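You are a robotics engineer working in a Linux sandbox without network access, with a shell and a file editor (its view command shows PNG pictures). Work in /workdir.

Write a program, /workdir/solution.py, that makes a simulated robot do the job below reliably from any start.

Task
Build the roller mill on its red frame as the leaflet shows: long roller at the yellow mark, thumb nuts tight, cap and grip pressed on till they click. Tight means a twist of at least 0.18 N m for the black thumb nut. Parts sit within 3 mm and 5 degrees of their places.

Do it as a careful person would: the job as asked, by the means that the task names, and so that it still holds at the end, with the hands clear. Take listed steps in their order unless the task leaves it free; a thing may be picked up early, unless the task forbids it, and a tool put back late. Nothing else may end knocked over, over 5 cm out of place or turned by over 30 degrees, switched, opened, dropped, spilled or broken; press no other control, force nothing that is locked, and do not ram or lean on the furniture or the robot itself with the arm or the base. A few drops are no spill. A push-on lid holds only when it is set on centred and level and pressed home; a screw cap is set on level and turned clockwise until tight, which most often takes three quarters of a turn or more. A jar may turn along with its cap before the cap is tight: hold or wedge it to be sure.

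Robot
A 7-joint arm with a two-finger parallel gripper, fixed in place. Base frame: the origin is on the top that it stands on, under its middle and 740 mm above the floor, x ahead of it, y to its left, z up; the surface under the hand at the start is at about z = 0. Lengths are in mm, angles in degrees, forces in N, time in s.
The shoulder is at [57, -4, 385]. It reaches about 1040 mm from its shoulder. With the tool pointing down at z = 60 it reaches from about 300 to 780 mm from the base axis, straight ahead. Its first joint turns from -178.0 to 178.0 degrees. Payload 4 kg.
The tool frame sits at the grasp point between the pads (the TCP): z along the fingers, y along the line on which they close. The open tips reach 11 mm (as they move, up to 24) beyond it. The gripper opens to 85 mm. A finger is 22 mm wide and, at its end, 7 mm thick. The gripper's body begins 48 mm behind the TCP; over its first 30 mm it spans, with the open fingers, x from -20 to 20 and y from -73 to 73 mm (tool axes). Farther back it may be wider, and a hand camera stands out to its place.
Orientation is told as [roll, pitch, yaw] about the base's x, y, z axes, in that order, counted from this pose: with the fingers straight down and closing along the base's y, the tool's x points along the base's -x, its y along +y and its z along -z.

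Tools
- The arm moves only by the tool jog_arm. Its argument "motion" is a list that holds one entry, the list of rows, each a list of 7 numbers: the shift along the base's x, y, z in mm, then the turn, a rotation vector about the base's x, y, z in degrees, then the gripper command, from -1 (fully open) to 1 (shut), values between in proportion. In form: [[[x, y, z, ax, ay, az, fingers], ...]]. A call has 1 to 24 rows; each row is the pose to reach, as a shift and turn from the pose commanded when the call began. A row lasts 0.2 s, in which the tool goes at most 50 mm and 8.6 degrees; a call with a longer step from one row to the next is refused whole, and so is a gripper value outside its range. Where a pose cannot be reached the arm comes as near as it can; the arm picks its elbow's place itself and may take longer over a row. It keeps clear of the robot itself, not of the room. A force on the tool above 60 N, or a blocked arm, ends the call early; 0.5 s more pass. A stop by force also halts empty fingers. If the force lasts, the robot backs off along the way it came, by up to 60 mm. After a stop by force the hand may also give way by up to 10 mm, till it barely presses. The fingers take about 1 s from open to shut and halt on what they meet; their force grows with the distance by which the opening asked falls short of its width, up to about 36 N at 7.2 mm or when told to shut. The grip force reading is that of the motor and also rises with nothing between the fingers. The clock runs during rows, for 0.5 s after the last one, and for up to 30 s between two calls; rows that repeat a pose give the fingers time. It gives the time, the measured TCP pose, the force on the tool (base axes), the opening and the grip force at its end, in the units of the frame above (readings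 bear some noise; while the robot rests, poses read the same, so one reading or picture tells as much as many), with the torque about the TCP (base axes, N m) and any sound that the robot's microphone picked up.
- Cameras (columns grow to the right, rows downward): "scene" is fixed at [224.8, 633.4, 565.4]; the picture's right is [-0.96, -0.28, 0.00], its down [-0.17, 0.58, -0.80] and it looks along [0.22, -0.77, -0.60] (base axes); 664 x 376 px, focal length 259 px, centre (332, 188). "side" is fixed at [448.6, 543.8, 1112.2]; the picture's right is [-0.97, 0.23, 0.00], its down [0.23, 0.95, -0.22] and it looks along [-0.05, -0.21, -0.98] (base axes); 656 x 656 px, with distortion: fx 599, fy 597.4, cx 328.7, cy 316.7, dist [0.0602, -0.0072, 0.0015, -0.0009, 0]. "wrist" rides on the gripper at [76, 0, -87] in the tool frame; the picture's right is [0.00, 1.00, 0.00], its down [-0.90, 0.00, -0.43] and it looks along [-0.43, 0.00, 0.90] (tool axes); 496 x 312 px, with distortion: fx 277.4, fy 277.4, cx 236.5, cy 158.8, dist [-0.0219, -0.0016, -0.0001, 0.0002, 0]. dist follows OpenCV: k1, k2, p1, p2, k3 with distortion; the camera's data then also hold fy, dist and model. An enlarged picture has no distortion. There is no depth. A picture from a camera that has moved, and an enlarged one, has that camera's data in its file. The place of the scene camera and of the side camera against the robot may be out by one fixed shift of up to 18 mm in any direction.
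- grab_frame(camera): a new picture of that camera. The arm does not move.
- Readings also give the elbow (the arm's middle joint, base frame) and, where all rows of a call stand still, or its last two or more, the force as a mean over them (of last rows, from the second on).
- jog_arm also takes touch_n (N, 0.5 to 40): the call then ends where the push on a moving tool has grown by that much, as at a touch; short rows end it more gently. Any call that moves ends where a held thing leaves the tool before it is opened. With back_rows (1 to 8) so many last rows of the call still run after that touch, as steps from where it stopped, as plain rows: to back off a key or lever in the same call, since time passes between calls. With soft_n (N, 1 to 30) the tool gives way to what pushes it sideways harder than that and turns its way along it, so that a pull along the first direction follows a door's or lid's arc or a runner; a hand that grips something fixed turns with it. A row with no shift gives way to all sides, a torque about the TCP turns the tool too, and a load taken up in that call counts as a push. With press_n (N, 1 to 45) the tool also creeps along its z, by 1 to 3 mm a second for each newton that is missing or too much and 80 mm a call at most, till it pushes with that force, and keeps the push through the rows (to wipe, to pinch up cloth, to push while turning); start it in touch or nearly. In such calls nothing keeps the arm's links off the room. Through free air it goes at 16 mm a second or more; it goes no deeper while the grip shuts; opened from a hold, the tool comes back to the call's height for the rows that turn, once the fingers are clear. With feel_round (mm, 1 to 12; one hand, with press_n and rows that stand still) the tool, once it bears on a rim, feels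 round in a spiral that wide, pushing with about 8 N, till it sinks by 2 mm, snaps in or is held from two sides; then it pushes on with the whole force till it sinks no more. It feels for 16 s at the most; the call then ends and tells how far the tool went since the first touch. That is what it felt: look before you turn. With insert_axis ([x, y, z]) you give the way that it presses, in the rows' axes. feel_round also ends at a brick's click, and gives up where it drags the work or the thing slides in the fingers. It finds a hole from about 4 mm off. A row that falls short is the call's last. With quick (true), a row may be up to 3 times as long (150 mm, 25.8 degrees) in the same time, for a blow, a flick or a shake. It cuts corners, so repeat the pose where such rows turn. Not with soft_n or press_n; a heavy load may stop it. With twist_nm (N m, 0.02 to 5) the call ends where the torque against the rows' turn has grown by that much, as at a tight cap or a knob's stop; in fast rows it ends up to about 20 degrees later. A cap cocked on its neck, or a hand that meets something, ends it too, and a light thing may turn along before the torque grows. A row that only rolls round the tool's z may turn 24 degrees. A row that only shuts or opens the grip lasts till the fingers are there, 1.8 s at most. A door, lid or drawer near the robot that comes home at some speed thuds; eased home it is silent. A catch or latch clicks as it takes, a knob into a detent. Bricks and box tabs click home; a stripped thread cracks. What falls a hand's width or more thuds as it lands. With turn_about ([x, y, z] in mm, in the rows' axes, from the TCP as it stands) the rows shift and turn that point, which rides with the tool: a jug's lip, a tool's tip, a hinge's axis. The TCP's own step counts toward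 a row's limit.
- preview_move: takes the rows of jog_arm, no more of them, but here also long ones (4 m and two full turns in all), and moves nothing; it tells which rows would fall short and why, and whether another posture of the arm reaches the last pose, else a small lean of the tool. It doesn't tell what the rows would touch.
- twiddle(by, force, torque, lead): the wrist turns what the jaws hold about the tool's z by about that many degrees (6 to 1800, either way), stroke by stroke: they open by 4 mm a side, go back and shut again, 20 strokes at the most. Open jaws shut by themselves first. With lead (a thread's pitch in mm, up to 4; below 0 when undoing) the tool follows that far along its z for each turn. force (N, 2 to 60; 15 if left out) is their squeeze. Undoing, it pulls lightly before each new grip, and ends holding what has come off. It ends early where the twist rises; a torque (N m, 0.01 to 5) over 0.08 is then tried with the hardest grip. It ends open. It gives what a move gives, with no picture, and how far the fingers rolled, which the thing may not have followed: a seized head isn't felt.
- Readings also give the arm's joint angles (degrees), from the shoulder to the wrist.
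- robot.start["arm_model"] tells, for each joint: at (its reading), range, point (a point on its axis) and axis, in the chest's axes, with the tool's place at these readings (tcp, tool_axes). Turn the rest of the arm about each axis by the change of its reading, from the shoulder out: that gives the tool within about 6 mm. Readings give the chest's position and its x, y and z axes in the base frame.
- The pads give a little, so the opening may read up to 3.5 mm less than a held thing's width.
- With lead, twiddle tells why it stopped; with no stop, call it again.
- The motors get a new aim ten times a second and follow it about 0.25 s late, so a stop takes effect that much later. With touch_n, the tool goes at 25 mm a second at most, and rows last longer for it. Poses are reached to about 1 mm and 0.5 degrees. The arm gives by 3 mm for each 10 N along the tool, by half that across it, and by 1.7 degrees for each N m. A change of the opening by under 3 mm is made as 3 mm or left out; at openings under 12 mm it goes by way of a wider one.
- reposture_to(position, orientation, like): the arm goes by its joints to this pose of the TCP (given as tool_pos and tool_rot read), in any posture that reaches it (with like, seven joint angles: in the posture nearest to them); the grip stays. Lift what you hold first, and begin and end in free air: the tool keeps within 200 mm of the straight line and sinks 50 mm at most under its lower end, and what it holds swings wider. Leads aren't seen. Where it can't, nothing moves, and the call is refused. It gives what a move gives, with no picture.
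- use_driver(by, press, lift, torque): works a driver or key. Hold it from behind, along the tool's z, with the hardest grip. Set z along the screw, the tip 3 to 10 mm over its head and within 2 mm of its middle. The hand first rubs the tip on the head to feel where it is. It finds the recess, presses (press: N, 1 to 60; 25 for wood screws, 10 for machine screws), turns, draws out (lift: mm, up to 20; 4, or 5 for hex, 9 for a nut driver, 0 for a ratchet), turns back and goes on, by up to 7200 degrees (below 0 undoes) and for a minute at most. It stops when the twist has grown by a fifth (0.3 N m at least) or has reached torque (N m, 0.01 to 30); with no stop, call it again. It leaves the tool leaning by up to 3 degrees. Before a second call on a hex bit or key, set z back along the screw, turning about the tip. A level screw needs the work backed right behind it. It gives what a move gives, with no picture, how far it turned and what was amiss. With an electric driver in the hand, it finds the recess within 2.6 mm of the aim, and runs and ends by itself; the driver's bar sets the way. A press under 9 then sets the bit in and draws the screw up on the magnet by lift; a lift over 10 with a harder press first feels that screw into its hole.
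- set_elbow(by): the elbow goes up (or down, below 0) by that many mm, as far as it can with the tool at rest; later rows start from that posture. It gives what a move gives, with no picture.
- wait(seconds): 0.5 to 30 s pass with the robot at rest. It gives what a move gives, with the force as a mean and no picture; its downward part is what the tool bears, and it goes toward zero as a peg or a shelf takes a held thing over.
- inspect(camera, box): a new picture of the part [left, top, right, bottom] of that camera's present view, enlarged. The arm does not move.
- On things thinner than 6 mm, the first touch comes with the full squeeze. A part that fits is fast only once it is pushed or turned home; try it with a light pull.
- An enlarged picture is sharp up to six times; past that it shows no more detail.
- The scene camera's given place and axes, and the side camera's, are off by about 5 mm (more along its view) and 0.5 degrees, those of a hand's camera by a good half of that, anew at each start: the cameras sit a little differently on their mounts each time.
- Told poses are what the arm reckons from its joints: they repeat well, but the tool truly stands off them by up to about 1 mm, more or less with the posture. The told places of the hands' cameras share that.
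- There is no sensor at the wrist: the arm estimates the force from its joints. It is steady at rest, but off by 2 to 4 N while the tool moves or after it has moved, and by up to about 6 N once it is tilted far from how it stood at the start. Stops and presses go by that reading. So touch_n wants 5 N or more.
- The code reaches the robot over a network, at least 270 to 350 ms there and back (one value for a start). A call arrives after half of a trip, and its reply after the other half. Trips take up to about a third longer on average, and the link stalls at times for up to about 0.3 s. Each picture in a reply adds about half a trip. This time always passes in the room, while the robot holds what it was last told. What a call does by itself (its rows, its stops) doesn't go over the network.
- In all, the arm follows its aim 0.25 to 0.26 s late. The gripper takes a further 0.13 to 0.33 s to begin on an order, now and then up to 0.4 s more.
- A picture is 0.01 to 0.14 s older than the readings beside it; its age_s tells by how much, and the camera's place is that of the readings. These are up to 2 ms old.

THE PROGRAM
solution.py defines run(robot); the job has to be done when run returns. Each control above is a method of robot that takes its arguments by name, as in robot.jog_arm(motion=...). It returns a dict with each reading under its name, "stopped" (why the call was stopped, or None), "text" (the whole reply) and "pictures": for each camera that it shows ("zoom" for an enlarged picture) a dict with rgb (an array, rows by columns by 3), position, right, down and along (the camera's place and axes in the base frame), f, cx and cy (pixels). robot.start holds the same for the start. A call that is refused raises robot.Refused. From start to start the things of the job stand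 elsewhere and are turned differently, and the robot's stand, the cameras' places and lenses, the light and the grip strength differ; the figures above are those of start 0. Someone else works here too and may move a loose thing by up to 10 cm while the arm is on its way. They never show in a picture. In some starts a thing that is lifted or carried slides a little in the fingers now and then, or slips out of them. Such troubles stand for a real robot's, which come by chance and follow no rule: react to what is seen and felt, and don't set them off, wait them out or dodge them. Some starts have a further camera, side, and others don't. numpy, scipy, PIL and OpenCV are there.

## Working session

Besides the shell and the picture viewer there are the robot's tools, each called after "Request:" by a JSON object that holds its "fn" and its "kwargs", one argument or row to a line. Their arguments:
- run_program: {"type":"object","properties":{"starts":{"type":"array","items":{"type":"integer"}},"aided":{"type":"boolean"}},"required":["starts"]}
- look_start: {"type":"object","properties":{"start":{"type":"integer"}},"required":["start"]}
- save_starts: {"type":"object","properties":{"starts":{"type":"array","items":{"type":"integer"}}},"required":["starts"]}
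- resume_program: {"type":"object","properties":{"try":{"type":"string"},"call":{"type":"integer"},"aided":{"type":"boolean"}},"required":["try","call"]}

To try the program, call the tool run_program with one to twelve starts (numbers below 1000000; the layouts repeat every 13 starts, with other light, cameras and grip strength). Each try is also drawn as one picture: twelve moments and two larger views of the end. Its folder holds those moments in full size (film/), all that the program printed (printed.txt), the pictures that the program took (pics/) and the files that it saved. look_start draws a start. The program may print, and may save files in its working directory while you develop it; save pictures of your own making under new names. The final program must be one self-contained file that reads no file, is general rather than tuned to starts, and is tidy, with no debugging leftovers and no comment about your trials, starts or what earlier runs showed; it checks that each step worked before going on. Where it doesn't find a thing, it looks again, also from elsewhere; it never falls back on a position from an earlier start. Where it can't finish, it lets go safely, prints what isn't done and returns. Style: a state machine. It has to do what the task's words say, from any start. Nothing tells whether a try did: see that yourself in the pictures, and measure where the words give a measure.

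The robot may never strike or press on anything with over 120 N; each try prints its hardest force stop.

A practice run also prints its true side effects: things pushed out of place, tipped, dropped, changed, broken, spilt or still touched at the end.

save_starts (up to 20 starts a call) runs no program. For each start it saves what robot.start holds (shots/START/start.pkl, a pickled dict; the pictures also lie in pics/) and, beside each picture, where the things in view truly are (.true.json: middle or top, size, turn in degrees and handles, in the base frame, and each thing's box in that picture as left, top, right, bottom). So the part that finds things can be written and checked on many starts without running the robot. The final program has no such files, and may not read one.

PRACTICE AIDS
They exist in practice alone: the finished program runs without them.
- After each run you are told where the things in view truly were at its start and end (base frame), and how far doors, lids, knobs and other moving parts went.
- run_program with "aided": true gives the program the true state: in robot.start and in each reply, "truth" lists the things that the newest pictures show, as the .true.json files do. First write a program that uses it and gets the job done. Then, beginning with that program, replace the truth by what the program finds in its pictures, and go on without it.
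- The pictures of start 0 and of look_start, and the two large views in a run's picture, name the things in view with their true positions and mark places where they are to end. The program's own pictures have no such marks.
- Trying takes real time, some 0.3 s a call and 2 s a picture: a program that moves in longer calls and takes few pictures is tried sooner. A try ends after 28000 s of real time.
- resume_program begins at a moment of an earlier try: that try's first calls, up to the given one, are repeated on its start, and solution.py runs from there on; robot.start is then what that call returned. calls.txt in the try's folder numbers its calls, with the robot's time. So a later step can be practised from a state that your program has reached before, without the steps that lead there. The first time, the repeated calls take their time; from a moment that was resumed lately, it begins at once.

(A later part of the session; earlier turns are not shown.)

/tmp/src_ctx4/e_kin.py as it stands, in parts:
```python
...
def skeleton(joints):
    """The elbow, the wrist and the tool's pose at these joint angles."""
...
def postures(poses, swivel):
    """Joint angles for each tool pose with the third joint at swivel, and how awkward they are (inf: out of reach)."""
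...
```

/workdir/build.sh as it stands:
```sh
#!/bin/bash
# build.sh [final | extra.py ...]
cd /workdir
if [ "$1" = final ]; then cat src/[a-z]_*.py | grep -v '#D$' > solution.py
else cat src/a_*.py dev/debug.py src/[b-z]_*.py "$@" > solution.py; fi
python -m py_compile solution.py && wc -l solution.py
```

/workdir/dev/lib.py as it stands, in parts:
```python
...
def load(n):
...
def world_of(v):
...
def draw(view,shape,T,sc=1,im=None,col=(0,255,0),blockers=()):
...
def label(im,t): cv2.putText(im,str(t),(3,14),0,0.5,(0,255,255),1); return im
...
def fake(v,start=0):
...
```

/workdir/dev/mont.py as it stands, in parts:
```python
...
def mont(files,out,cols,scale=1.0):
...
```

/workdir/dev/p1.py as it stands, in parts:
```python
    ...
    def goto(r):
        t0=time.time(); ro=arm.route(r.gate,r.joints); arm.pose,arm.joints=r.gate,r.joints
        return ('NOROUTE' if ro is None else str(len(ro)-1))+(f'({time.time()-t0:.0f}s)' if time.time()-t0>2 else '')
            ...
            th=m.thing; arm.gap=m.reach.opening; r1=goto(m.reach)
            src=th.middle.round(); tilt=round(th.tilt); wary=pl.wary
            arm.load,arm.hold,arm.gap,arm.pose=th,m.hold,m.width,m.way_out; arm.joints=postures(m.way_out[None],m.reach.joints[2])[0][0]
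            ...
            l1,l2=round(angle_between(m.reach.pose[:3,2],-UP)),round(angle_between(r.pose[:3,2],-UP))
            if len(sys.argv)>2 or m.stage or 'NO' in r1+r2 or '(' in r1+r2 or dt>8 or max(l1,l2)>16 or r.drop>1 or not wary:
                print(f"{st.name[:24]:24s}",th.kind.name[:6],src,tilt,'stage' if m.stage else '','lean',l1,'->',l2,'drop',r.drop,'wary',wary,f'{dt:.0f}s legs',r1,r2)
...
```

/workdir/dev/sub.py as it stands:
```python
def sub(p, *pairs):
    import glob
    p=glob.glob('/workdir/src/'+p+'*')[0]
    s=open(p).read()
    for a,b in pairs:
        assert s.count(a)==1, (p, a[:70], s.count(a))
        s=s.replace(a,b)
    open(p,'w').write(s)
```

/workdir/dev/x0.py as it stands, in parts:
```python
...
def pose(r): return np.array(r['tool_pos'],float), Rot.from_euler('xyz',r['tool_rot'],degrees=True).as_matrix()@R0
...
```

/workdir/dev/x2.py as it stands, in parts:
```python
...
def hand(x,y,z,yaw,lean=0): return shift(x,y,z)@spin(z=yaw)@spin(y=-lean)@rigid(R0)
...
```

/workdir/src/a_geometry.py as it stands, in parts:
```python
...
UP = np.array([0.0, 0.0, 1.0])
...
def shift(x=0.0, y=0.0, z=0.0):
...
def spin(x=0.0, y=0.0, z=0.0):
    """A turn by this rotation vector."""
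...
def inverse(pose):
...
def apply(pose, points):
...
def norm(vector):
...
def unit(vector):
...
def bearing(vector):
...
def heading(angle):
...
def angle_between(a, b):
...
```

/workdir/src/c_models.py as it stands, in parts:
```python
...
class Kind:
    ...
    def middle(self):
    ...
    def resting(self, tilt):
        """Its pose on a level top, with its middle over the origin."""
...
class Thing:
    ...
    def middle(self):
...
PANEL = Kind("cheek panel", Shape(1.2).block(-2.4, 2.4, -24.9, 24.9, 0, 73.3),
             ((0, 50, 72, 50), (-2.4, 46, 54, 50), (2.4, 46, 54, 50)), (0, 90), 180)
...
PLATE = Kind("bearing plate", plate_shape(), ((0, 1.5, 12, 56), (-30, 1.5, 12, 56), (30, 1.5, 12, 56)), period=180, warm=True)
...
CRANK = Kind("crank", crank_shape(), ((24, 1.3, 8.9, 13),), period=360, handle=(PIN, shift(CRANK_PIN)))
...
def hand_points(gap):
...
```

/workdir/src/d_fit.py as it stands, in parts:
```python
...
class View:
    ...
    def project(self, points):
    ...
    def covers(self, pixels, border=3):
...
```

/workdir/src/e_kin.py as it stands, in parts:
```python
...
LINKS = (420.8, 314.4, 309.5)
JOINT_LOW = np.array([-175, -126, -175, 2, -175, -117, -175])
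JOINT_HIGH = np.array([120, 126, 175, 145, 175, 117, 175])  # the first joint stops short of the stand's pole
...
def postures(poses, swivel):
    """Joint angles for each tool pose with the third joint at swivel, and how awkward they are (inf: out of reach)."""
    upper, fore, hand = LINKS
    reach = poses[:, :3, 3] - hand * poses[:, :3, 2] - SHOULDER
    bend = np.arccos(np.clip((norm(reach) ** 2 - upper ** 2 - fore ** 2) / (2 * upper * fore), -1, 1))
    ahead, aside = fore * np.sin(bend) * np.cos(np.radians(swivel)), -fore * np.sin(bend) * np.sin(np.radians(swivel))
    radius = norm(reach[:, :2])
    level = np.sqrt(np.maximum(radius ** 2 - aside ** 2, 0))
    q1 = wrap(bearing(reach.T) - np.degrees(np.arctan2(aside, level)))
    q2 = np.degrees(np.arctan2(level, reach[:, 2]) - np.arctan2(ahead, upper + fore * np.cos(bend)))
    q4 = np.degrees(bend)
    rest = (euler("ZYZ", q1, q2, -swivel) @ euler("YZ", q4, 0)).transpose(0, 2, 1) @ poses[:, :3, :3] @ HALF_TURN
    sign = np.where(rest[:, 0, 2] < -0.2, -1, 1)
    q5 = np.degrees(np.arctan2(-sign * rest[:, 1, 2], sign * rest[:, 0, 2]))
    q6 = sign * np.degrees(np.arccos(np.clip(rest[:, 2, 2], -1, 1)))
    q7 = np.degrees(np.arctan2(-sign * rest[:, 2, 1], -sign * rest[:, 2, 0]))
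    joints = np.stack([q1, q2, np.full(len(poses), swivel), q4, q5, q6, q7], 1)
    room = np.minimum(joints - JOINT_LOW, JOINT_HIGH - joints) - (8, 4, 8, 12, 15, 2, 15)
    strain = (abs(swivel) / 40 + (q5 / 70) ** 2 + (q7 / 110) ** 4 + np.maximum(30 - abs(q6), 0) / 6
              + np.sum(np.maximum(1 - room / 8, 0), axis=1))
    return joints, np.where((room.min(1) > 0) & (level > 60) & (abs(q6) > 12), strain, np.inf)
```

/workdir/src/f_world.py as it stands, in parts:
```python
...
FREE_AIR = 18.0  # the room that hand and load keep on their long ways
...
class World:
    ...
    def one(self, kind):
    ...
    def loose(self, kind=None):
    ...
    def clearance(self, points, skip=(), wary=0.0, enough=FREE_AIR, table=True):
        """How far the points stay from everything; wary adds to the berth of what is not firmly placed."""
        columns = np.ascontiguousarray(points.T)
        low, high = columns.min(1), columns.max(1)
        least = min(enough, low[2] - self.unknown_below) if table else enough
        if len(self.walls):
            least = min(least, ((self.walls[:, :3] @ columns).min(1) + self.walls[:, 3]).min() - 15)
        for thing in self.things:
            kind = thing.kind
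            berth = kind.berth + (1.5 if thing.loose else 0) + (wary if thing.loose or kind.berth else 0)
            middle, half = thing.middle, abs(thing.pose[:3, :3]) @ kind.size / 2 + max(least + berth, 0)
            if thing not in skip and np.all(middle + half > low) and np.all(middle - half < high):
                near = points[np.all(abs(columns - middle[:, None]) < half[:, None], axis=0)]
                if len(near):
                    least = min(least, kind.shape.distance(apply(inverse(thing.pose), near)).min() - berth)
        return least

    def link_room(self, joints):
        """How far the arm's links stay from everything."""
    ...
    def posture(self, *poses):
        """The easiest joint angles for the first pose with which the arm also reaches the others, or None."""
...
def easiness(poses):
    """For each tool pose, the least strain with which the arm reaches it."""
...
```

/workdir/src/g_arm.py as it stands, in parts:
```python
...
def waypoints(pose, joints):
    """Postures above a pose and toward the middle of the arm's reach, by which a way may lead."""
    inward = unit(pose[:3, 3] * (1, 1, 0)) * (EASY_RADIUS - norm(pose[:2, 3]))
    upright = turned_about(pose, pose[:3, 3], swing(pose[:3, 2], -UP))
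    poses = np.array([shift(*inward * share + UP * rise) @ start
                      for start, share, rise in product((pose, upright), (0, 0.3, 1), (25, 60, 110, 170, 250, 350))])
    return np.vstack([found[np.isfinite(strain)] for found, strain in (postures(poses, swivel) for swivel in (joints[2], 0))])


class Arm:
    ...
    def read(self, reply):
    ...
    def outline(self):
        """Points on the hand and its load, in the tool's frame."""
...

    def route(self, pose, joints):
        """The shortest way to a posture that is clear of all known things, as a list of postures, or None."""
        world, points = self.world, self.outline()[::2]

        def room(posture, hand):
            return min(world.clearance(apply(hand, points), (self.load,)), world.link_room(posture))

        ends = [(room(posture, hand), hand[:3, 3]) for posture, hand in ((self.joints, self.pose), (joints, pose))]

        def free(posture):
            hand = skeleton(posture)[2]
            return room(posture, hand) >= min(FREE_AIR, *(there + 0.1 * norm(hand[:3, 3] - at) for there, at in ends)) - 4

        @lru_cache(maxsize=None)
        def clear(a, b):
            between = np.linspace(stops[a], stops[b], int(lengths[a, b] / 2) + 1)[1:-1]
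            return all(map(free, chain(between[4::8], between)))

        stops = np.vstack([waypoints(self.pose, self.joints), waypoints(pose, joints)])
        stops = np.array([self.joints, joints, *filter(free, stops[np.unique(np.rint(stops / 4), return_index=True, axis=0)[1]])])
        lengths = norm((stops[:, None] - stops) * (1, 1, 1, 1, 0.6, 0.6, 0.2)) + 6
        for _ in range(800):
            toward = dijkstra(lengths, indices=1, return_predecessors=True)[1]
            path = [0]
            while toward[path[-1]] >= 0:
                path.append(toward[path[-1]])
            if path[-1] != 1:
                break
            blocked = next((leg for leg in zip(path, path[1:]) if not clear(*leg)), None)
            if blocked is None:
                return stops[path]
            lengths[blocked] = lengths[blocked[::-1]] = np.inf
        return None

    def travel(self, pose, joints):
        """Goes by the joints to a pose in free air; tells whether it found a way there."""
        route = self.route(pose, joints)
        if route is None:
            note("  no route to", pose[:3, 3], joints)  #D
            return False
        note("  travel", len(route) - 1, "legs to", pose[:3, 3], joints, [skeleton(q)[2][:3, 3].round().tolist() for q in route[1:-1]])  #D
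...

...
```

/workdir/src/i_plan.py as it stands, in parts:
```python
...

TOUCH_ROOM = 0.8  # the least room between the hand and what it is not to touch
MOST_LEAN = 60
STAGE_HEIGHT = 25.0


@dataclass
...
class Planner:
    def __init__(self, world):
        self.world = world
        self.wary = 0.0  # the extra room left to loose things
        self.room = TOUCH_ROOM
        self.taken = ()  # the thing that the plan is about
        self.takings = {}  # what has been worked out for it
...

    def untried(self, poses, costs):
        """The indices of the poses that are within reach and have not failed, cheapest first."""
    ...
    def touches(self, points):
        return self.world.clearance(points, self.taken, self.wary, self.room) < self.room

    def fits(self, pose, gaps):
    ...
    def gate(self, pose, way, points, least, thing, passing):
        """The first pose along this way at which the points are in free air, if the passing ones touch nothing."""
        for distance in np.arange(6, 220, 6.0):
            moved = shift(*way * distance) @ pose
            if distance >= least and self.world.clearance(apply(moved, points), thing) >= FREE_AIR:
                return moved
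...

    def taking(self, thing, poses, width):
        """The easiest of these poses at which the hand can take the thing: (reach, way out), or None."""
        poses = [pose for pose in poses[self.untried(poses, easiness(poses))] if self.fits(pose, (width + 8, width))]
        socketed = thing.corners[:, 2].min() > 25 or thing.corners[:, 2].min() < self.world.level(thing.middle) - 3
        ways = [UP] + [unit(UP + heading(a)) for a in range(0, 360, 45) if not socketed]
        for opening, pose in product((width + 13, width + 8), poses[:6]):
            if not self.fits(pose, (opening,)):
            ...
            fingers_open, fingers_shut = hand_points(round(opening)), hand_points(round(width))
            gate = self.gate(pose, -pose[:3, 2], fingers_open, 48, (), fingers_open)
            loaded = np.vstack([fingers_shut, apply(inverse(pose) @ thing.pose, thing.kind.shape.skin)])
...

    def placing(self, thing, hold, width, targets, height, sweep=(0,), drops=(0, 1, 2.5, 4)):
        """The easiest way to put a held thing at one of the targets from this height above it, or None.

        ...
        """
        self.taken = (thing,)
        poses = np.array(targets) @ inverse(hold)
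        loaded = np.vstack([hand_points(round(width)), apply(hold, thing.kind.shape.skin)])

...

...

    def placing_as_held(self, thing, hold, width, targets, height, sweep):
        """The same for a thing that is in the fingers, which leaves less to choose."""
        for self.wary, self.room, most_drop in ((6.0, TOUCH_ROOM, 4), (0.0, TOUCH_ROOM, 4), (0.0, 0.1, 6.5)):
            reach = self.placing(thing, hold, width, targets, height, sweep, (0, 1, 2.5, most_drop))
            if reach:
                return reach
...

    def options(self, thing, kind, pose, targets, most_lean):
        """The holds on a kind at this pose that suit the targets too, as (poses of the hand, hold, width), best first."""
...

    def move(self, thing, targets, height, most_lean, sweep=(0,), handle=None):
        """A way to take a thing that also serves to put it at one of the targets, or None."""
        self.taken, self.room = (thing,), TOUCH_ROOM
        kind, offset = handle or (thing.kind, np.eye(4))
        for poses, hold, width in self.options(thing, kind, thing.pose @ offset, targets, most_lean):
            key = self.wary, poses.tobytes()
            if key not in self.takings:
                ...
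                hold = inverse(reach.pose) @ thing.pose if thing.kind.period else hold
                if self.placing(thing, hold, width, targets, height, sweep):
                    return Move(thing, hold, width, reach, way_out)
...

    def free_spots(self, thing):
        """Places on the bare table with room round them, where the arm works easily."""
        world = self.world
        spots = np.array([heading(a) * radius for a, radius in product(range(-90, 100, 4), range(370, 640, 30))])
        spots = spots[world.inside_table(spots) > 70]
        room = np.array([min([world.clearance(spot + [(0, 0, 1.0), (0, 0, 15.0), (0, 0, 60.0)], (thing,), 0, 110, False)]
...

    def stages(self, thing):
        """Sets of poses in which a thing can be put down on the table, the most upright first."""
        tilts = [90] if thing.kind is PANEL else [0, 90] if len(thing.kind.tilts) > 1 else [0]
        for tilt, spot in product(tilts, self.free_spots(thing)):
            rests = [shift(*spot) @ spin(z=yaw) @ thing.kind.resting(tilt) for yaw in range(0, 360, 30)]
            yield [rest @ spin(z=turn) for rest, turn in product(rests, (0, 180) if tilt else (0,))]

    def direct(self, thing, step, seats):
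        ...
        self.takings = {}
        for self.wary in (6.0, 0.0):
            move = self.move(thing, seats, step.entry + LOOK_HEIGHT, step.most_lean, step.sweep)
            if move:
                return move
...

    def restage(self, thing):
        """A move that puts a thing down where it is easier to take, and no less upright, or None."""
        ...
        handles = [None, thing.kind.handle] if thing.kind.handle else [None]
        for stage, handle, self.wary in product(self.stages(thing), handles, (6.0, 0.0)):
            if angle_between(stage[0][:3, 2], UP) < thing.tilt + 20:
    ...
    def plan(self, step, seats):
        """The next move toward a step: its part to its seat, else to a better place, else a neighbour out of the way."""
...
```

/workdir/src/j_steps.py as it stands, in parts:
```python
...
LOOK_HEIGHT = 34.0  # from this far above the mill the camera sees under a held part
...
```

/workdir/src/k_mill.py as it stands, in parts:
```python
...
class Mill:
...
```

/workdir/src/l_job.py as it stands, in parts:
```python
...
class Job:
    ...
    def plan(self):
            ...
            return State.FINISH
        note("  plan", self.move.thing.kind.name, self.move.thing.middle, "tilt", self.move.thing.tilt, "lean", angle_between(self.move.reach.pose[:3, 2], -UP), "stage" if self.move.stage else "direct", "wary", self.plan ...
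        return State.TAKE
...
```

```bash
cd /workdir && python - <<'E'
exec(open('dev/sub.py').read())
sub('e_', ("JOINT_LOW = np.array([-175, -126, -175, 2, -175, -117, -175])","JOINT_LOW = np.array([-175, -126, -175, 10, -175, -117, -175])"),
 ("(8, 4, 8, 12, 15, 2, 15)","(8, 4, 8, 3, 15, 2, 15)"),
 ("np.sum(np.maximum(1 - room / 8, 0), axis=1))","np.sum(np.maximum(1.5 - room / 10, 0), axis=1))"))
sub('i_', ('''        poses = [pose for pose in poses[self.untried(poses, easiness(poses))] if self.fits(pose, (width + 8, width))]
''','''        poses = (pose for pose in poses[self.untried(poses, easiness(poses))]
                 if self.fits(pose, (width + 8, width)) and self.world.posture(pose) is not None)
'''),("product((width + 13, width + 8), poses[:6])","product((width + 13, width + 8), islice(poses, 6))"),
('''        spots = np.array([heading(a) * radius for a, radius in product(range(-90, 100, 4), range(370, 640, 30))])
''','''        spots = np.array([heading(a) * radius for a, radius in product(range(-90, 84, 4), range(420, 640, 30))])
'''),
('''        tilts = [90] if thing.kind is PANEL else [0, 90] if len(thing.kind.tilts) > 1 else [0]
        for tilt, spot in product(tilts, self.free_spots(thing)):
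            rests = [shift(*spot) @ spin(z=yaw) @ thing.kind.resting(tilt) for yaw in range(0, 360, 30)]
''','''        tilts = [90] if thing.kind is PANEL else [90 * round(tilt / 90) for tilt in thing.kind.tilts]
        for tilt, spot in product(tilts, self.free_spots(thing)):
            yaws = bearing(spot) + np.array([90, 270]) if tilt == 90 else range(0, 360, 30)
            rests = [shift(*spot) @ spin(z=yaw) @ thing.kind.resting(tilt) for yaw in yaws]
'''),
("(0, 180) if tilt else (0,))]","(0, 180) if tilt == 90 else (0,))]"),
("def move(self, thing, targets, height, most_lean, sweep=(0,), handle=None):","def move(self, thing, targets, height, most_lean, sweep=(0,), drops=DROPS, handle=None):"),
("if self.placing(thing, hold, width, targets, height, sweep):","if self.placing(thing, hold, width, targets, height, sweep, drops):"),
("height, sweep=(0,), drops=(0, 1, 2.5, 4)):","height, sweep, drops):"),
("STAGE_HEIGHT = 25.0\n","STAGE_HEIGHT = 25.0\nDROPS = (0, 1, 2.5, 4)  # the heights above its target at which a thing may be let go\n"),
('''        for self.wary, self.room, most_drop in ((6.0, TOUCH_ROOM, 4), (0.0, TOUCH_ROOM, 4), (0.0, 0.1, 6.5)):
            reach = self.placing(thing, hold, width, targets, height, sweep, (0, 1, 2.5, most_drop))
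''','''        for self.wary, self.room, drops in ((6.0, TOUCH_ROOM, DROPS), (0.0, TOUCH_ROOM, DROPS), (0.0, 0.1, (*DROPS, 6.5))):
            reach = self.placing(thing, hold, width, targets, height, sweep, drops)
'''),
('''        for self.wary in (6.0, 0.0):
            move = self.move(thing, seats, step.entry + LOOK_HEIGHT, step.most_lean, step.sweep)
''','''        for self.wary, drops in ((6.0, DROPS[:2]), (6.0, DROPS), (0.0, DROPS)):
            move = self.move(thing, seats, step.entry + LOOK_HEIGHT, step.most_lean, step.sweep, drops)
'''))
E
cat > dev/q2.py <<'E'
exec(open('dev/lib.py').read())
V=load('21_4'); v=next(x for x in V if x.d['below']==0); rb,w,arm,cam=fake(v,4)
mill=Mill(w,cam,None); pl=Planner(w)
for st in mill.steps:
    seats=mill.seats(st)
    if st.kind is PLATE: break
    th=w.loose(st.kind)[0]; th.pose=seats[0]; th.loose=False; st.thing=th
m=pl.plan(st,seats); th=m.thing
print('plate',th.pose[:3,3],bearing(th.pose[:3,0]),'hand',m.reach.pose[:3,3],m.reach.pose[:3,2],'out',m.way_out[:3,3],m.reach.joints)
arm.load,arm.hold,arm.gap,arm.pose=th,m.hold,m.width,m.way_out; arm.joints=postures(m.way_out[None],m.reach.joints[2])[0][0]
r=pl.placing_as_held(th,m.hold,m.width,seats,st.entry+LOOK_HEIGHT,st.sweep); print('to',r.gate[:3,3],r.joints)
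pts=arm.outline()
for q in waypoints(arm.pose,arm.joints):
    f=[round(min(w.clearance(apply(skeleton(x)[2],pts),(th,)),w.link_room(x))) for x in np.linspace(arm.joints,q,8)]
    print(skeleton(q)[2][:3,3].round(),q.round(),f)
print([(t.kind.name,t.middle.round().tolist()) for t in w.things if norm(t.middle-th.middle)<250])
E
python dev/q2.py 2>&1 | head -40
```

```text
plate [176.51 118.93   0.41] 1.7577268780088458 hand [176.91 118.94  24.86] [-0.5  -0.02 -0.87] out [191.91 133.94  46.08] [ 22.83  51.18   0.   130.12 -21.92  28.79   0.97]
to [341.06 270.33 224.34] [ 31.79  41.28   0.    90.35 -15.86  75.04 -24.1 ]
[192. 134.  71.] [ 26.  50.   0. 131. -25.  29.   1.] [18, 18, 18, 18, 16, 12, 9, 5]
[192. 134. 106.] [ 26.  44.   0. 131. -21.  34.  -3.] [18, 18, 13, 4, -4, -13, -18, -18]
[192. 134. 156.] [ 26.  35.   0. 131. -17.  43.  -8.] [18, 14, -2, -15, -15, -5, 10, 18]
[192. 134. 216.] [ 26.  25.   0. 129. -14.  55. -13.] [18, 5, -12, -10, 14, 18, 18, 18]
[192. 134. 296.] [ 26.  14.   0. 123. -12.  71. -17.] [18, -5, -4, 18, 18, 18, 18, 18]
[192. 134. 396.] [ 26.   5.   0. 111. -12.  91. -21.] [18, -2, 12, 18, 18, 18, 18, 18]
[252. 176.  71.] [ 28.  51.   0. 117. -20.  41.  -8.] [18, 18, 18, 18, 18, 13, 8, 2]
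[252. 176. 106.] [ 28.  46.   0. 118. -18.  45. -10.] [18, 18, 16, 13, 17, 18, 17, 14]
[252. 176. 156.] [ 28.  39.   0. 117. -16.  52. -13.] [18, 17, 5, 10, 18, 18, 18, 18]
[252. 176. 216.] [ 28.  31.   0. 115. -14.  62. -16.] [18, 10, 4, 14, 18, 18, 18, 18]
[252. 176. 296.] [ 28.  22.   0. 110. -13.  76. -19.] [18, 2, 11, 18, 18, 18, 18, 18]
[252. 176. 396.] [ 28.  14.   0. 100. -13.  93. -23.] [18, 5, 18, 18, 18, 18, 18, 18]
[394. 275.  71.] [ 30.  61.   0.  81. -15.  66. -18.] [18, 15, -1, -13, -15, -14, -9, -15]
[394. 275. 106.] [ 30.  58.   0.  81. -15.  69. -19.] [18, 16, -1, -11, -16, -15, -15, -15]
[394. 275. 156.] [ 30.  53.   0.  81. -14.  74. -21.] [18, 17, -2, -5, -14, -15, -5, -3]
[394. 275. 216.] [ 30.  47.   0.  79. -14.  81. -23.] [18, 17, -5, -3, -8, -4, -1, 18]
[394. 275. 296.] [ 30.  42.   0.  74. -14.  91. -25.] [18, 16, -4, -5, -4, 8, 18, 18]
[394. 275. 396.] [ 30.  37.   0.  63. -14. 106. -29.] [18, 9, -2, -4, 9, 18, 18, 18]
[192. 134. 296.] [ 45.  -8.   0. 136.  -0.  51. -44.] [18, -6, 1, 18, 18, 18, 18, 18]
[192. 134. 396.] [ 45. -16.   0. 121.  -0.  74. -44.] [18, 2, 18, 18, 18, 18, 18, 18]
[252. 176. 156.] [ 42.  25.   0. 140.  -0.  16. -41.] [18, 18, 16, 18, 18, 18, 18, 18]
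[252. 176. 216.] [ 42.  13.   0. 135.  -0.  31. -41.] [18, 12, 9, 18, 18, 18, 18, 18]
[252. 176. 296.] [ 42.   2.   0. 127.  -0.  51. -41.] [18, 4, 16, 18, 18, 18, 18, 18]
[252. 176. 396.] [ 42.  -5.   0. 113.  -0.  72. -41.] [18, 9, 18, 18, 18, 18, 18, 18]
[394. 275.  71.] [ 39.  47.   0. 110.  -0.  23. -38.] [18, 11, 2, -3, -16, -15, -12, -8]
[394. 275. 106.] [ 39.  43.   0. 109.  -0.  28. -38.] [18, 15, 3, -3, -10, -10, -16, -15]
[394. 275. 156.] [ 39.  37.   0. 108.  -0.  35. -38.] [18, 18, 5, -2, -5, -9, -15, -4]
[394. 275. 216.] [ 39.  30.   0. 105.  -0.  45. -38.] [18, 18, 9, 0, -4, -2, -4, 3]
[394. 275. 296.] [ 39.  23.   0.  99.  -0.  58. -38.] [18, 18, 4, 0, -2, 10, 18, 18]
[394. 275. 396.] [ 39.  18.   0.  87.  -0.  75. -38.] [18, 16, 7, 3, 17, 18, 18, 18]
[192. 134.  71.] [ 26.  50.   0. 131. -25.  29.   1.] [18, 18, 18, 18, 16, 12, 9, 5]
[192. 134. 106.] [ 26.  44.   0. 131. -21.  34.  -3.] [18, 18, 13, 4, -4, -13, -18, -18]
[192. 134. 156.] [ 26.  35.   0. 131. -17.  43.  -8.] [18, 14, -2, -15, -15, -5, 10, 18]
[192. 134. 216.] [ 26.  25.   0. 129. -14.  55. -13.] [18, 5, -12, -10, 14, 18, 18, 18]
[192. 134. 296.] [ 26.  14.   0. 123. -12.  71. -17.] [18, -5, -4, 18, 18, 18, 18, 18]
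[192. 134. 396.] [ 26.   5.   0. 111. -12.  91. -21.] [18, -2, 12, 18, 18, 18, 18, 18]
[252. 176.  71.] [ 28.  51.   0. 117. -20.  41.  -8.] [18, 18, 18, 18, 18, 13, 8, 2]
[252. 176. 106.] [ 28.  46.   0. 118. -18.  45. -10.] [18, 18, 16, 13, 17, 18, 17, 14]
```

```bash
cd /workdir && python - <<'E'
exec(open('dev/sub.py').read())
sub('g_', ('''    poses = np.array([shift(*inward * share + UP * rise) @ start
                      for start, share, rise in product((pose, upright), (0, 0.3, 1), (25, 60, 110, 170, 250, 350))])
''','''    poses = np.array([shift(*inward * share + UP * rise) @ start
                      for start, share, rise in product((pose, upright), (0, 0.3, 1), (25, 60, 110, 170, 250, 350))]
                     + [shift(*heading(way) * 45 + UP * rise) @ pose for way, rise in product(range(0, 360, 45), (30, 110))])
'''),
('''    """Postures above a pose and toward the middle of the arm's reach, by which a way may lead."""''','''    """Postures above and round a pose, and toward the middle of the arm's reach, by which a way may lead."""'''),
('''    def route(self, pose, joints):
        """The shortest way to a posture that is clear of all known things, as a list of postures, or None."""''','''    def route(self, pose, joints, margin):
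        """The shortest way to a posture that keeps this far from all known things, as a list of postures, or None."""'''),
("min(FREE_AIR, *(there + 0.1 * norm(hand[:3, 3] - at) for there, at in ends)) - 4","min(margin, *(there - 4 + 0.1 * norm(hand[:3, 3] - at) for there, at in ends))"),
('''        route = self.route(pose, joints)
        if route is None:''','''        route = self.route(pose, joints, FREE_AIR - 4) or self.route(pose, joints, FREE_AIR / 2.5)
        if not route:'''),
("                return stops[path]\n","                return list(stops[path])\n"),
('''        stops = np.vstack([waypoints(self.pose, self.joints), waypoints(pose, joints)])
        stops = np.array([self.joints, joints, *filter(free, stops[np.unique(np.rint(stops / 4), return_index=True, axis=0)[1]])])
''','''        stops = np.vstack([waypoints(self.pose, self.joints), waypoints(pose, joints)])
        stops = stops[np.unique(np.rint(stops / 3), return_index=True, axis=0)[1]]
        stops = np.array([self.joints, joints, *filter(free, stops)])
'''))
E
sed -i 's/ro=arm.route(r.gate,r.joints);/ro=arm.route(r.gate,r.joints,14) or arm.route(r.gate,r.joints,7.2);/' dev/p1.py
./build.sh; (python -u dev/p1.py 14_0,21_2,14_6 > /tmp/a.txt 2>&1 &) ; python -u dev/p1.py 21_4,21_7,14_10 > /tmp/b.txt 2>&1; while pgrep -f p1.py >/dev/null; do sleep 3; done; cat /tmp/a.txt /tmp/b.txt
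```

```text
2044 solution.py
== start 0
upper bush on the short  bush [413.  62.   9.] 180 stage lean 53 -> 38 drop 4 wary 6.0 2s legs 2 1
upper bush on the short  bush [567.  60.  10.] 73 stage lean 13 -> 60 drop 0 wary 6.0 4s legs 2 3
gear on the short roller gear [147.  93.  10.] 0 stage lean 38 -> 38 drop 0 wary 6.0 1s legs 1 2
crank NONE [-128.  184.   18.] 9.9
cap                      cap [379. 231.   7.] 0 stage lean 15 -> 15 drop 0 wary 6.0 2s legs 2 1
grip                     grip [ 74. 290.  11.] 90 stage lean 23 -> 23 drop 0 wary 6.0 3s legs 1 1
grip                     grip [247. 340.  11.] 90 stage lean 30 -> 60 drop 0 wary 6.0 0s legs 1 1
== start 2
bearing plate            bearin [192. 107.   6.] 0  lean 30 -> 30 drop 0 wary 6.0 0s legs 1 2
upper bush on the short  bush [817. 356.   9.] 0  lean 23 -> 22 drop 4 wary 6.0 2s legs 1 1
grip                     grip [ 86. 328.  11.] 90 stage lean 30 -> 60 drop 0 wary 6.0 0s legs 1 2
== start 6
long roller              long r [623.  94.  69.] 0  lean 0 -> 0 drop 0 wary 0.0 15s legs 2 2
short roller             short  [585.  92.  16.] 90 stage lean 30 -> 60 drop 0 wary 6.0 2s legs 1 2
bearing plate            bearin [184. 128.   6.] 0  lean 23 -> 22 drop 0 wary 6.0 0s legs 1 3
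upper bush on the short  bush [515. 428.  10.] 73 stage lean 21 -> 52 drop 0 wary 6.0 0s legs 1 2
grip                     grip [ 22. 235.  11.] 90 stage lean 60 -> 30 drop 0 wary 6.0 0s legs 2 2
== start 4
bearing plate            bearin [177. 119.   6.] 0  lean 30 -> 30 drop 0 wary 6.0 2s legs 1 3
upper bush on the short  bush [535. 229.  39.] 73 stage lean 20 -> 52 drop 0 wary 6.0 5s legs 1 3
grip                     grip [-37. 358.  11.] 90 stage lean 0 -> 0 drop 0 wary 6.0 4s legs 1 1
grip                     grip [ 58. 416.  11.] 90 stage lean 38 -> 52 drop 0 wary 6.0 0s legs 2 3
== start 7
bush at the other side   bush [773. 460.   9.] 0  lean 30 -> 30 drop 4 wary 0.0 1s legs 2 2
upper bush on the long r bush [364. 373.   9.] 180 stage lean 52 -> 38 drop 4 wary 6.0 2s legs 2 2
upper bush on the long r bush [611. 152.  10.] 73 stage lean 20 -> 52 drop 0 wary 6.0 1s legs 2 3
upper bush on the short  bush [535. 294.   9.] 180 stage lean 0 -> 0 drop 0 wary 6.0 2s legs 2 2
upper bush on the short  bush [611. 152.  10.] 73 stage lean 36 -> 38 drop 0 wary 6.0 1s legs 3 2
grip                     grip [-128.  349.   11.] 90 stage lean 8 -> 8 drop 0 wary 6.0 1s legs 1 1
grip                     grip [ 58. 416.  11.] 90 stage lean 38 -> 52 drop 0 wary 6.0 0s legs 2 3
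== start 10
grip                     grip [-42. 340.  11.] 90 stage lean 8 -> 8 drop 0 wary 6.0 1s legs 1 1
grip                     grip [171. 384.  11.] 90 stage lean 38 -> 52 drop 0 wary 6.0 0s legs 2 1
```

```bash
cd /workdir && cat > dev/q3.py <<'E'
exec(open('dev/lib.py').read())
v=load('14_0')[-1]; rb,w,arm,cam=fake(v,0); w.unknown_below=0
pl=Planner(w); th=w.one(CRANK); pl.taken=(th,)
stage=next(pl.stages(th))
for kind,off in ((CRANK,np.eye(4)),CRANK.handle):
    ops=pl.options(th,kind,th.pose@off,stage,60); print(kind.name,len(ops))
    seen=set()
    for poses,hold,width in ops:
        lean=round(angle_between(poses[0][:3,2],-UP)*np.sign(hold[0,2]+1e-6))
        if lean in seen: continue
        seen.add(lean)
        e=np.isfinite(easiness(poses)); f=np.array([pl.fits(p,(width+8,width)) for p in poses]); q=np.array([w.posture(p) is not None for p in poses])
        lr=[max((w.link_room(postures(p[None],s)[0][0]),s) for s in range(-120,121,10) if np.isfinite(postures(p[None],s)[1][0])) for p in poses[e&f]]
        print(lean,e.sum(),f.sum(),(e&f).sum(),(f&q).sum(),[(round(a),s) for a,s in lr])
E
python dev/q3.py 2>&1 | head -50 | cut -c1-220
```

```text
crank 72
0 1 0 0 0 []
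-7 1 0 0 0 []
23 1 0 0 0 []
-15 1 0 0 0 []
-23 1 0 0 0 []
15 1 0 0 0 []
30 1 0 0 0 []
-45 1 0 0 0 []
-30 1 0 0 0 []
-38 1 0 0 0 []
37 1 0 0 0 []
-53 1 0 0 0 []
-37 1 0 0 0 []
45 1 0 0 0 []
7 1 0 0 0 []
38 1 0 0 0 []
-52 1 0 0 0 []
53 1 0 0 0 []
52 1 0 0 0 []
crank pin 170
7 16 0 0 0 []
15 15 1 1 0 [(-23, -90)]
0 22 5 5 0 [(2, -70), (2, -70), (2, -70), (2, -70), (2, -70)]
-8 15 1 1 1 [(18, -80)]
-15 14 0 0 0 []
-23 14 0 0 0 []
-30 15 0 0 0 []
22 15 0 0 0 []
-38 15 0 0 0 []
30 16 0 0 0 []
-45 16 0 0 0 []
37 15 0 0 0 []
-53 16 0 0 0 []
45 16 0 0 0 []
-60 17 0 0 0 []
52 16 0 0 0 []
60 17 1 1 0 [(10, -50)]
```

```bash
cd /workdir && cat > dev/q3.py <<'E'
exec(open('dev/lib.py').read())
v=load('14_0')[-1]; rb,w,arm,cam=fake(v,0); w.unknown_below=0
pl=Planner(w); th=w.one(CRANK); pl.taken=(th,)
stage=next(pl.stages(th))
kind,off=CRANK.handle
ops=pl.options(th,kind,th.pose@off,stage,60); n=0
def bestq(p): return max(((round(w.link_room(postures(p[None],s)[0][0])),s,postures(p[None],s)[0][0].round().tolist()) for s in range(-150,151,10) if np.isfinite(postures(p[None],s)[1][0])),default=None)
for poses,hold,width in ops:
    for p in poses:
        if pl.fits(p,(width+8,width)) and w.posture(p) is not None and n<4:
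            n+=1
            fo=hand_points(width+8); g=pl.gate(p,-p[:3,2],fo,48,(),fo)
            print(p[:3,3].round(),p[:3,2].round(2),p[:3,0].round(2),w.posture(p).round(),'gate',g is not None and (g[:3,3].round(),bestq(g)))
            loaded=np.vstack([hand_points(width),apply(inverse(p)@th.pose,th.kind.shape.skin)])
            for way in [UP] + [unit(UP + heading(a)) for a in range(0, 360, 45)]:
                o=pl.gate(p,way,loaded,24,pl.taken,loaded)
                if o is not None: print('   out',way.round(1),o[:3,3].round(),bestq(o))
print([(t.kind.name,t.middle.round().tolist()) for t in w.things if norm(t.middle-th.middle)<250]); print(w.table.round()[:,:2].tolist())
E
python dev/q3.py 2>&1 | head -50 | cut -c1-260; python - <<'E'
import cv2
im=cv2.imread('/workdir/shots/0/pics/000_scene.png') if __import__('os').path.exists('/workdir/shots/0/pics/000_scene.png') else None
import glob; print(glob.glob('/workdir/shots/0/pics/*'))
E
```

```text
[-159.  169.   38.] [ 0.11 -0.07 -0.99] [-0.84  0.53 -0.13] [ 95. 101. -90. 131.  91.  99. -79.] gate False
[-160.  170.   39.] [ 0.11 -0.07 -0.99] [-0.84  0.53 -0.13] [ 95. 100. -90. 131.  91.  98. -79.] gate False
[-157.  168.   38.] [ 0.11 -0.07 -0.99] [-0.84  0.53 -0.13] [ 94. 101. -90. 132.  91.  99. -79.] gate False
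[-162.  171.   37.] [ 0.11 -0.07 -0.99] [-0.84  0.53 -0.13] [ 95. 101. -90. 130.  91.  99. -78.] gate False
[('grip', [74.0, 290.0, 11.0]), ('gear', [-17.0, 262.0, 10.0]), ('crank', [-128.0, 184.0, 18.0])]
[[1087.0, -287.0], [1063.0, 129.0], [923.0, 307.0], [916.0, 311.0], [873.0, 337.0], [781.0, 390.0], [757.0, 403.0], [749.0, 408.0], [520.0, 411.0], [323.0, 411.0], [76.0, 410.0], [-275.0, 407.0], [-280.0, 407.0], [-282.0, 406.0], [-289.0, 402.0], [-290.0, 400.
['/workdir/shots/0/pics/000_wrist.true.json', '/workdir/shots/0/pics/000_scene.png', '/workdir/shots/0/pics/000_side.true.json', '/workdir/shots/0/pics/000_wrist.json', '/workdir/shots/0/pics/000_scene.json', '/workdir/shots/0/pics/000_scene.true.json', '/workdir/shots/0/pics/000_wrist.png', '/workdir/shots/0/pics/000_side.json', '/workdir/shots/0/pics/000_side.png']
```

```bash
cd /workdir && python - <<'E'
exec(open('dev/sub.py').read())
sub('i_', ('''TOUCH_ROOM = 0.8  # the least room between the hand and what it is not to touch
''',''),
('''DROPS = (0, 1, 2.5, 4)  # the heights above its target at which a thing may be let go
''','''

@dataclass(frozen=True)
class Care:
    """The margins of a plan."""
    wary: float = 0.0  # the extra room left to loose things
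    room: float = 0.8  # the least room between the hand and what it is not to touch
    air: float = FREE_AIR  # the room from which on the arm may move by its joints
    drops: tuple = (0, 1, 2.5, 4)  # the heights above its target at which a thing may be let go


CARES = (Care(wary=6, drops=(0, 1)), Care(wary=6), Care(), Care(air=7))
LEAST_CARE = Care(room=0.1, air=6, drops=(0, 1, 2.5, 4, 6.5))
'''),
('''        self.wary = 0.0  # the extra room left to loose things
        self.room = TOUCH_ROOM
''','''        self.care = Care()
'''),
("self.world.clearance(points, self.taken, self.wary, self.room) < self.room","self.world.clearance(points, self.taken, self.care.wary, self.care.room) < self.care.room"),
("thing) >= FREE_AIR:","thing) >= self.care.air:"),
("targets, height, sweep, drops):\n        \"\"\"The easiest","targets, height, sweep):\n        \"\"\"The easiest"),
("        self.taken = (thing,)\n        poses = np.array(targets)","        self.taken, drops = (thing,), self.care.drops\n        poses = np.array(targets)"),
('''        for self.wary, self.room, drops in ((6.0, TOUCH_ROOM, DROPS), (0.0, TOUCH_ROOM, DROPS), (0.0, 0.1, (*DROPS, 6.5))):
            reach = self.placing(thing, hold, width, targets, height, sweep, drops)
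''','''        for self.care in (*CARES[1:3], LEAST_CARE):
            reach = self.placing(thing, hold, width, targets, height, sweep)
'''),
("sweep=(0,), drops=DROPS, handle=None","sweep=(0,), handle=None"),
("        self.taken, self.room = (thing,), TOUCH_ROOM\n","        self.taken = (thing,)\n"),
("key = self.wary, poses.tobytes()","key = self.care.wary, self.care.air, poses.tobytes()"),
("height, sweep, drops):\n                    return Move","height, sweep):\n                    return Move"),
('''        for self.wary, drops in ((6.0, DROPS[:2]), (6.0, DROPS), (0.0, DROPS)):
            move = self.move(thing, seats, step.entry + LOOK_HEIGHT, step.most_lean, step.sweep, drops)
''','''        for self.care in CARES:
            move = self.move(thing, seats, step.entry + LOOK_HEIGHT, step.most_lean, step.sweep)
'''),
("for stage, handle, self.wary in product(self.stages(thing), handles, (6.0, 0.0)):","for stage, self.care, handle in product(self.stages(thing), CARES[1:], handles):"))
sub('l_',('"wary", self.planner.wary','self.planner.care'))
E
sed -i 's/wary=pl.wary/wary=CARES.index(pl.care)/; s/or not wary/or wary>1/' dev/p1.py; ./build.sh; python -u dev/p1.py 14_0
```

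```text
2054 solution.py
== start 0
upper bush on the short  bush [413.  62.   9.] 180 stage lean 53 -> 38 drop 4 wary 1 2s legs 2 1
upper bush on the short  bush [567.  60.  10.] 73 stage lean 13 -> 60 drop 0 wary 1 3s legs 2 3
gear on the short roller gear [147.  93.  10.] 0 stage lean 38 -> 38 drop 0 wary 1 1s legs 1 2
crank NONE [-128.  184.   18.] 12.4
cap                      cap [379. 231.   7.] 0 stage lean 15 -> 15 drop 0 wary 1 2s legs 2 1
grip                     grip [ 74. 290.  11.] 90 stage lean 23 -> 23 drop 0 wary 1 3s legs 1 1
grip                     grip [247. 340.  11.] 90 stage lean 30 -> 60 drop 0 wary 1 0s legs 1 1
```

```bash
cd /workdir && sed -i 's/^stage=next/pl.care=CARES[3]; stage=next/' dev/q3.py && python dev/q3.py 2>&1 | head -12 | cut -c1-260; cat > dev/q4.py <<'E'
exec(open('dev/lib.py').read())
V=load('14_0'); v=V[-1]; w=world_of(v); c=w.one(CRANK)
ims=[]
for x in V:
    p=x.project(c.middle)[0]
    if x.focal<300 and x.covers(p,10): 
        im=None
        for t in w.things: im=draw(x,t.kind.shape,t.pose,1.3,im)
        ims.append(label(im,x.number))
print(len(ims)); mont(ims[:2],'view/a.png',2)
E
python dev/q4.py
```

```text
[-159.  169.   38.] [ 0.11 -0.07 -0.99] [-0.84  0.53 -0.13] [ 95. 101. -90. 131.  91.  99. -79.] gate False
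[-160.  170.   39.] [ 0.11 -0.07 -0.99] [-0.84  0.53 -0.13] [ 95. 100. -90. 131.  91.  98. -79.] gate False
[-157.  168.   38.] [ 0.11 -0.07 -0.99] [-0.84  0.53 -0.13] [ 94. 101. -90. 132.  91.  99. -79.] gate False
   out [0. 0. 1.] [-157.  168.   62.] (18, -80, [96.0, 83.0, -80.0, 132.0, 84.0, 80.0, -78.0])
   out [0.  0.7 0.7] [-157.  185.   55.] (18, -70, [96.0, 75.0, -70.0, 130.0, 83.0, 67.0, -73.0])
   out [-0.  -0.7  0.7] [-157.  134.   72.] (9, -90, [100.0, 92.0, -90.0, 135.0, 84.0, 92.0, -88.0])
[-162.  171.   37.] [ 0.11 -0.07 -0.99] [-0.84  0.53 -0.13] [ 95. 101. -90. 130.  91.  99. -78.] gate False
   out [0.5 0.5 0.7] [-150.  183.   54.] (18, -70, [96.0, 75.0, -70.0, 131.0, 84.0, 67.0, -74.0])
[('grip', [74.0, 290.0, 11.0]), ('gear', [-17.0, 262.0, 10.0]), ('crank', [-128.0, 184.0, 18.0])]
[[1087.0, -287.0], [1063.0, 129.0], [923.0, 307.0], [916.0, 311.0], [873.0, 337.0], [781.0, 390.0], [757.0, 403.0], [749.0, 408.0], [520.0, 411.0], [323.0, 411.0], [76.0, 410.0], [-275.0, 407.0], [-280.0, 407.0], [-282.0, 406.0], [-289.0, 402.0], [-290.0, 400.
3
```

View /workdir/view/a.png

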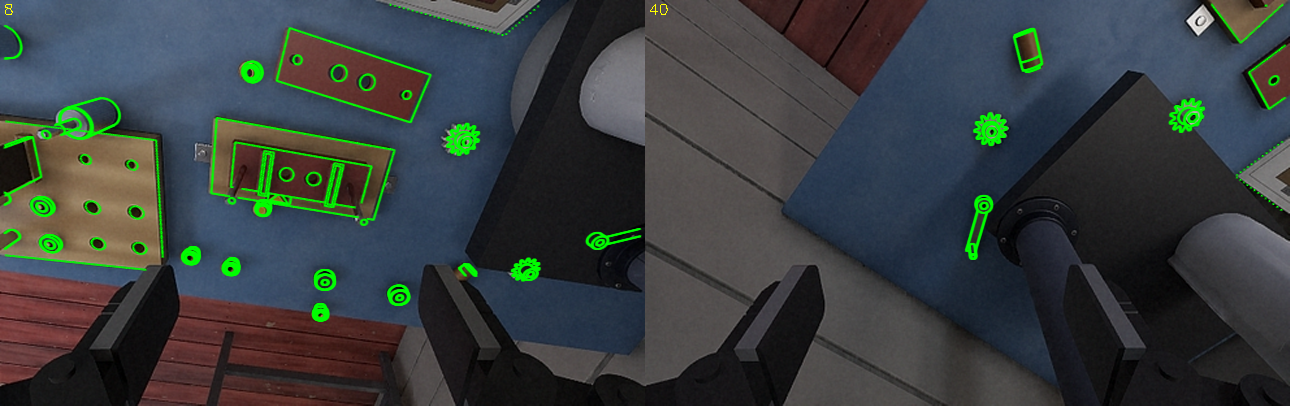

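```bash
cd /workdir && python - <<'E'
exec(open('dev/sub.py').read())
sub('i_', ('''        for opening, pose in product((width + 13, width + 8), islice(poses, 6)):
''','''        for vertical, opening, pose in product((False, True)[:1 + (thing.tilt < 15)], (width + 13, width + 8), islice(poses, 6)):
'''),
("gate = self.gate(pose, -pose[:3, 2], fingers_open, 48, (), fingers_open)","gate = self.gate(pose, UP if vertical else -pose[:3, 2], fingers_open, 48, (), fingers_open)"))
E
./build.sh; python -u dev/p1.py 14_0
```

```text
2054 solution.py
== start 0
upper bush on the short  bush [413.  62.   9.] 180 stage lean 53 -> 38 drop 4 wary 1 2s legs 2 1
upper bush on the short  bush [567.  60.  10.] 73 stage lean 13 -> 60 drop 0 wary 1 4s legs 2 3
gear on the short roller gear [147.  93.  10.] 0 stage lean 38 -> 38 drop 0 wary 1 1s legs 1 2
crank                    crank [-128.  184.   18.] 0 stage lean 7 -> 8 drop 0 wary 3 10s legs NOROUTE NOROUTE
cap                      cap [379. 231.   7.] 0 stage lean 15 -> 15 drop 0 wary 1 2s legs 2 1
grip                     grip [ 74. 290.  11.] 90 stage lean 23 -> 23 drop 0 wary 1 4s legs 1 1
grip                     grip [247. 340.  11.] 90 stage lean 30 -> 60 drop 0 wary 1 0s legs 1 1
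```

```bash
cd /workdir && python - <<'E'
exec(open('dev/sub.py').read())
sub('g_', ('''                     + [shift(*heading(way) * 45 + UP * rise) @ pose for way, rise in product(range(0, 360, 45), (30, 110))])
''','''                     + [shift(*heading(way) * far + UP * rise) @ pose
                        for way, (far, rise) in product(range(0, 360, 45), ((45, 30), (45, 110), (140, 60)))])
'''))
E
./build.sh; python -u dev/p1.py 14_0 | grep crank
```

```text
2055 solution.py
crank                    crank [-128.  184.   18.] 0 stage lean 7 -> 8 drop 0 wary 3 9s legs NOROUTE(2s) NOROUTE
```

```bash
cd /workdir && cat > dev/q5.py <<'E'
exec(open('dev/lib.py').read())
v=load('14_0')[-1]; rb,w,arm,cam=fake(v,0); w.unknown_below=0
pl=Planner(w); th=w.one(CRANK); w.things=[t for t in w.things if not t.loose or t is th]
m=pl.restage(th); r=m.reach; arm.gap=r.opening
pts=arm.outline(); print(r.pose[:3,3],r.gate[:3,3],r.gate[:3,0],r.gate[:3,2],r.joints, skeleton(r.joints)[:2])
for q in waypoints(r.gate,r.joints):
    f=[(round(w.clearance(apply(skeleton(x)[2],pts))),round(w.link_room(x))) for x in np.linspace(r.joints,q,6)]
    if min(f[-1])>6: print(skeleton(q)[2][:3,3].round(),q.round(),f)
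E
python dev/q5.py 2>&1 | head -30 | cut -c1-200
```

```text
[-156.87  167.85   38.23] [-156.87  167.85   86.23] [-0.84  0.53 -0.13] [ 0.11 -0.07 -0.99] [ 94.92  87.8  -90.   131.97  80.99  89.92 -79.27] (array([ 23.92, 418.94, 401.14]), array([-190.94,  189.56
[-157.  168.  111.] [ 95.  81. -90. 132.  76.  86. -78.] [(7, 18), (7, 18), (7, 18), (7, 18), (7, 18), (7, 18)]
[-157.  168.  146.] [ 94.  72. -90. 131.  68.  80. -74.] [(7, 18), (7, 18), (7, 18), (8, 18), (7, 18), (7, 18)]
[-157.  168.  196.] [ 91.  59. -90. 128.  57.  74. -65.] [(7, 18), (8, 18), (9, 18), (9, 18), (8, 18), (7, 12)]
[-157.  213.  116.] [ 89.  81. -90. 126.  76.  87. -67.] [(7, 18), (7, 18), (6, 18), (6, 18), (7, 18), (7, 18)]
[-157.  213.  196.] [ 87.  62. -90. 123.  59.  79. -58.] [(7, 18), (8, 18), (8, 18), (8, 18), (8, 18), (7, 18)]
[-157.  308.  146.] [ 83.  77. -90. 112.  72.  90. -47.] [(7, 18), (2, 18), (-1, 18), (-1, 18), (2, 18), (7, 18)]
```

```bash
cd /workdir && python - <<'E'
exec(open('dev/sub.py').read())
sub('f_', ("self.walls[:, 3]).min() - 15)","self.walls[:, 3]).min() - 9)"))
sub('g_', ("FREE_AIR / 2.5","FREE_AIR / 3"))
E
sed -i 's/r.joints,7.2/r.joints,6/' dev/p1.py; ./build.sh; python -u dev/p1.py 14_0 | grep crank; python dev/res.py 21_1 103
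```

```text
2055 solution.py
crank                    crank [-128.  184.   18.] 0 stage lean 7 -> 8 drop 0 wary 3 15s legs 3 4
2057 solution.py
try 021_start1 call 736 PLAN crank
```

Request:
{"fn": "resume_program", "kwargs": {
  "try": "021_start1",
  "call": 736
}}

```text
start 1: the program ran to its end; ended at 2256 s after 211 calls; force stops 0; side effects: none; picture: runs/023_start1/film.png
truly, at the start (base frame, mm): bronze bush middle [644.0, 418.0, 9.0], turned -129.0 degrees; bronze bush middle [641.0, 83.0, 9.0], turned 56.0 degrees; long drive roller middle [735.0, 135.0, 69.0], turned 125.0 degrees; roller washer middle [683.0, 337.0, 39.0], turned 178.0 degrees; spacer tube middle [738.0, 335.0, 65.0], turned 178.0 degrees; cheek panel middle [733.0, 220.0, 65.0], turned 178.0 degrees; roller gear middle [415.0, 386.0, 10.0], turned 25.0 degrees; bronze bush middle [383.0, 103.0, 9.0], turned -61.0 degrees; bronze bush middle [483.0, 129.0, 9.0], turned -26.0 degrees; short idler roller middle [595.0, 133.0, 60.0], turned 35.0 degrees; roller washer middle [680.0, 282.0, 39.0], turned 178.0 degrees; spacer tube middle [735.0, 280.0, 65.0], turned 178.0 degrees; cheek panel middle [683.0, 222.0, 65.0], turned 178.0 degrees; roller gear middle [63.0, 306.0, 10.0], turned -3.0 degrees; bearing plate middle [249.0, 103.0, 6.0], turned 164.0 degrees; crank arm middle [175.0, 251.0, 18.0], turned -61.0 degrees
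truly, at the end (base frame, mm): long drive roller middle [407.0, 220.0, 93.0], turned 176.0 degrees; cheek panel middle [348.0, 220.0, 67.0], turned 0.0 degrees; roller gear middle [407.0, 220.0, 134.0], turned -2.0 degrees; short idler roller middle [373.0, 220.0, 84.0], turned 45.0 degrees; spacer tube middle [456.0, 220.0, 67.0], turned 134.0 degrees; cheek panel middle [432.0, 220.0, 67.0], turned -180.0 degrees; roller gear middle [373.0, 220.0, 134.0], turned -132.0 degrees; bearing plate middle [390.0, 220.0, 110.0], turned 180.0 degrees; crank arm middle [426.0, 249.0, 161.0], turned 57.0 degrees; black thumb nut middle [456.0, 220.0, 124.0], turned -102.0 degrees; black thumb nut middle [324.0, 220.0, 124.0], turned 105.0 degrees; shaft cap middle [407.0, 220.0, 162.0], turned -137.0 degrees; crank grip middle [-54.0, 378.0, 11.0], turned -65.0 degrees; mill parts board middle [650.0, 278.0, 21.0], turned 178.0 degrees
grip: the grip is no longer there
grip: the grip is no longer there
There is no grip that the hand can take.
Not done: grip
```

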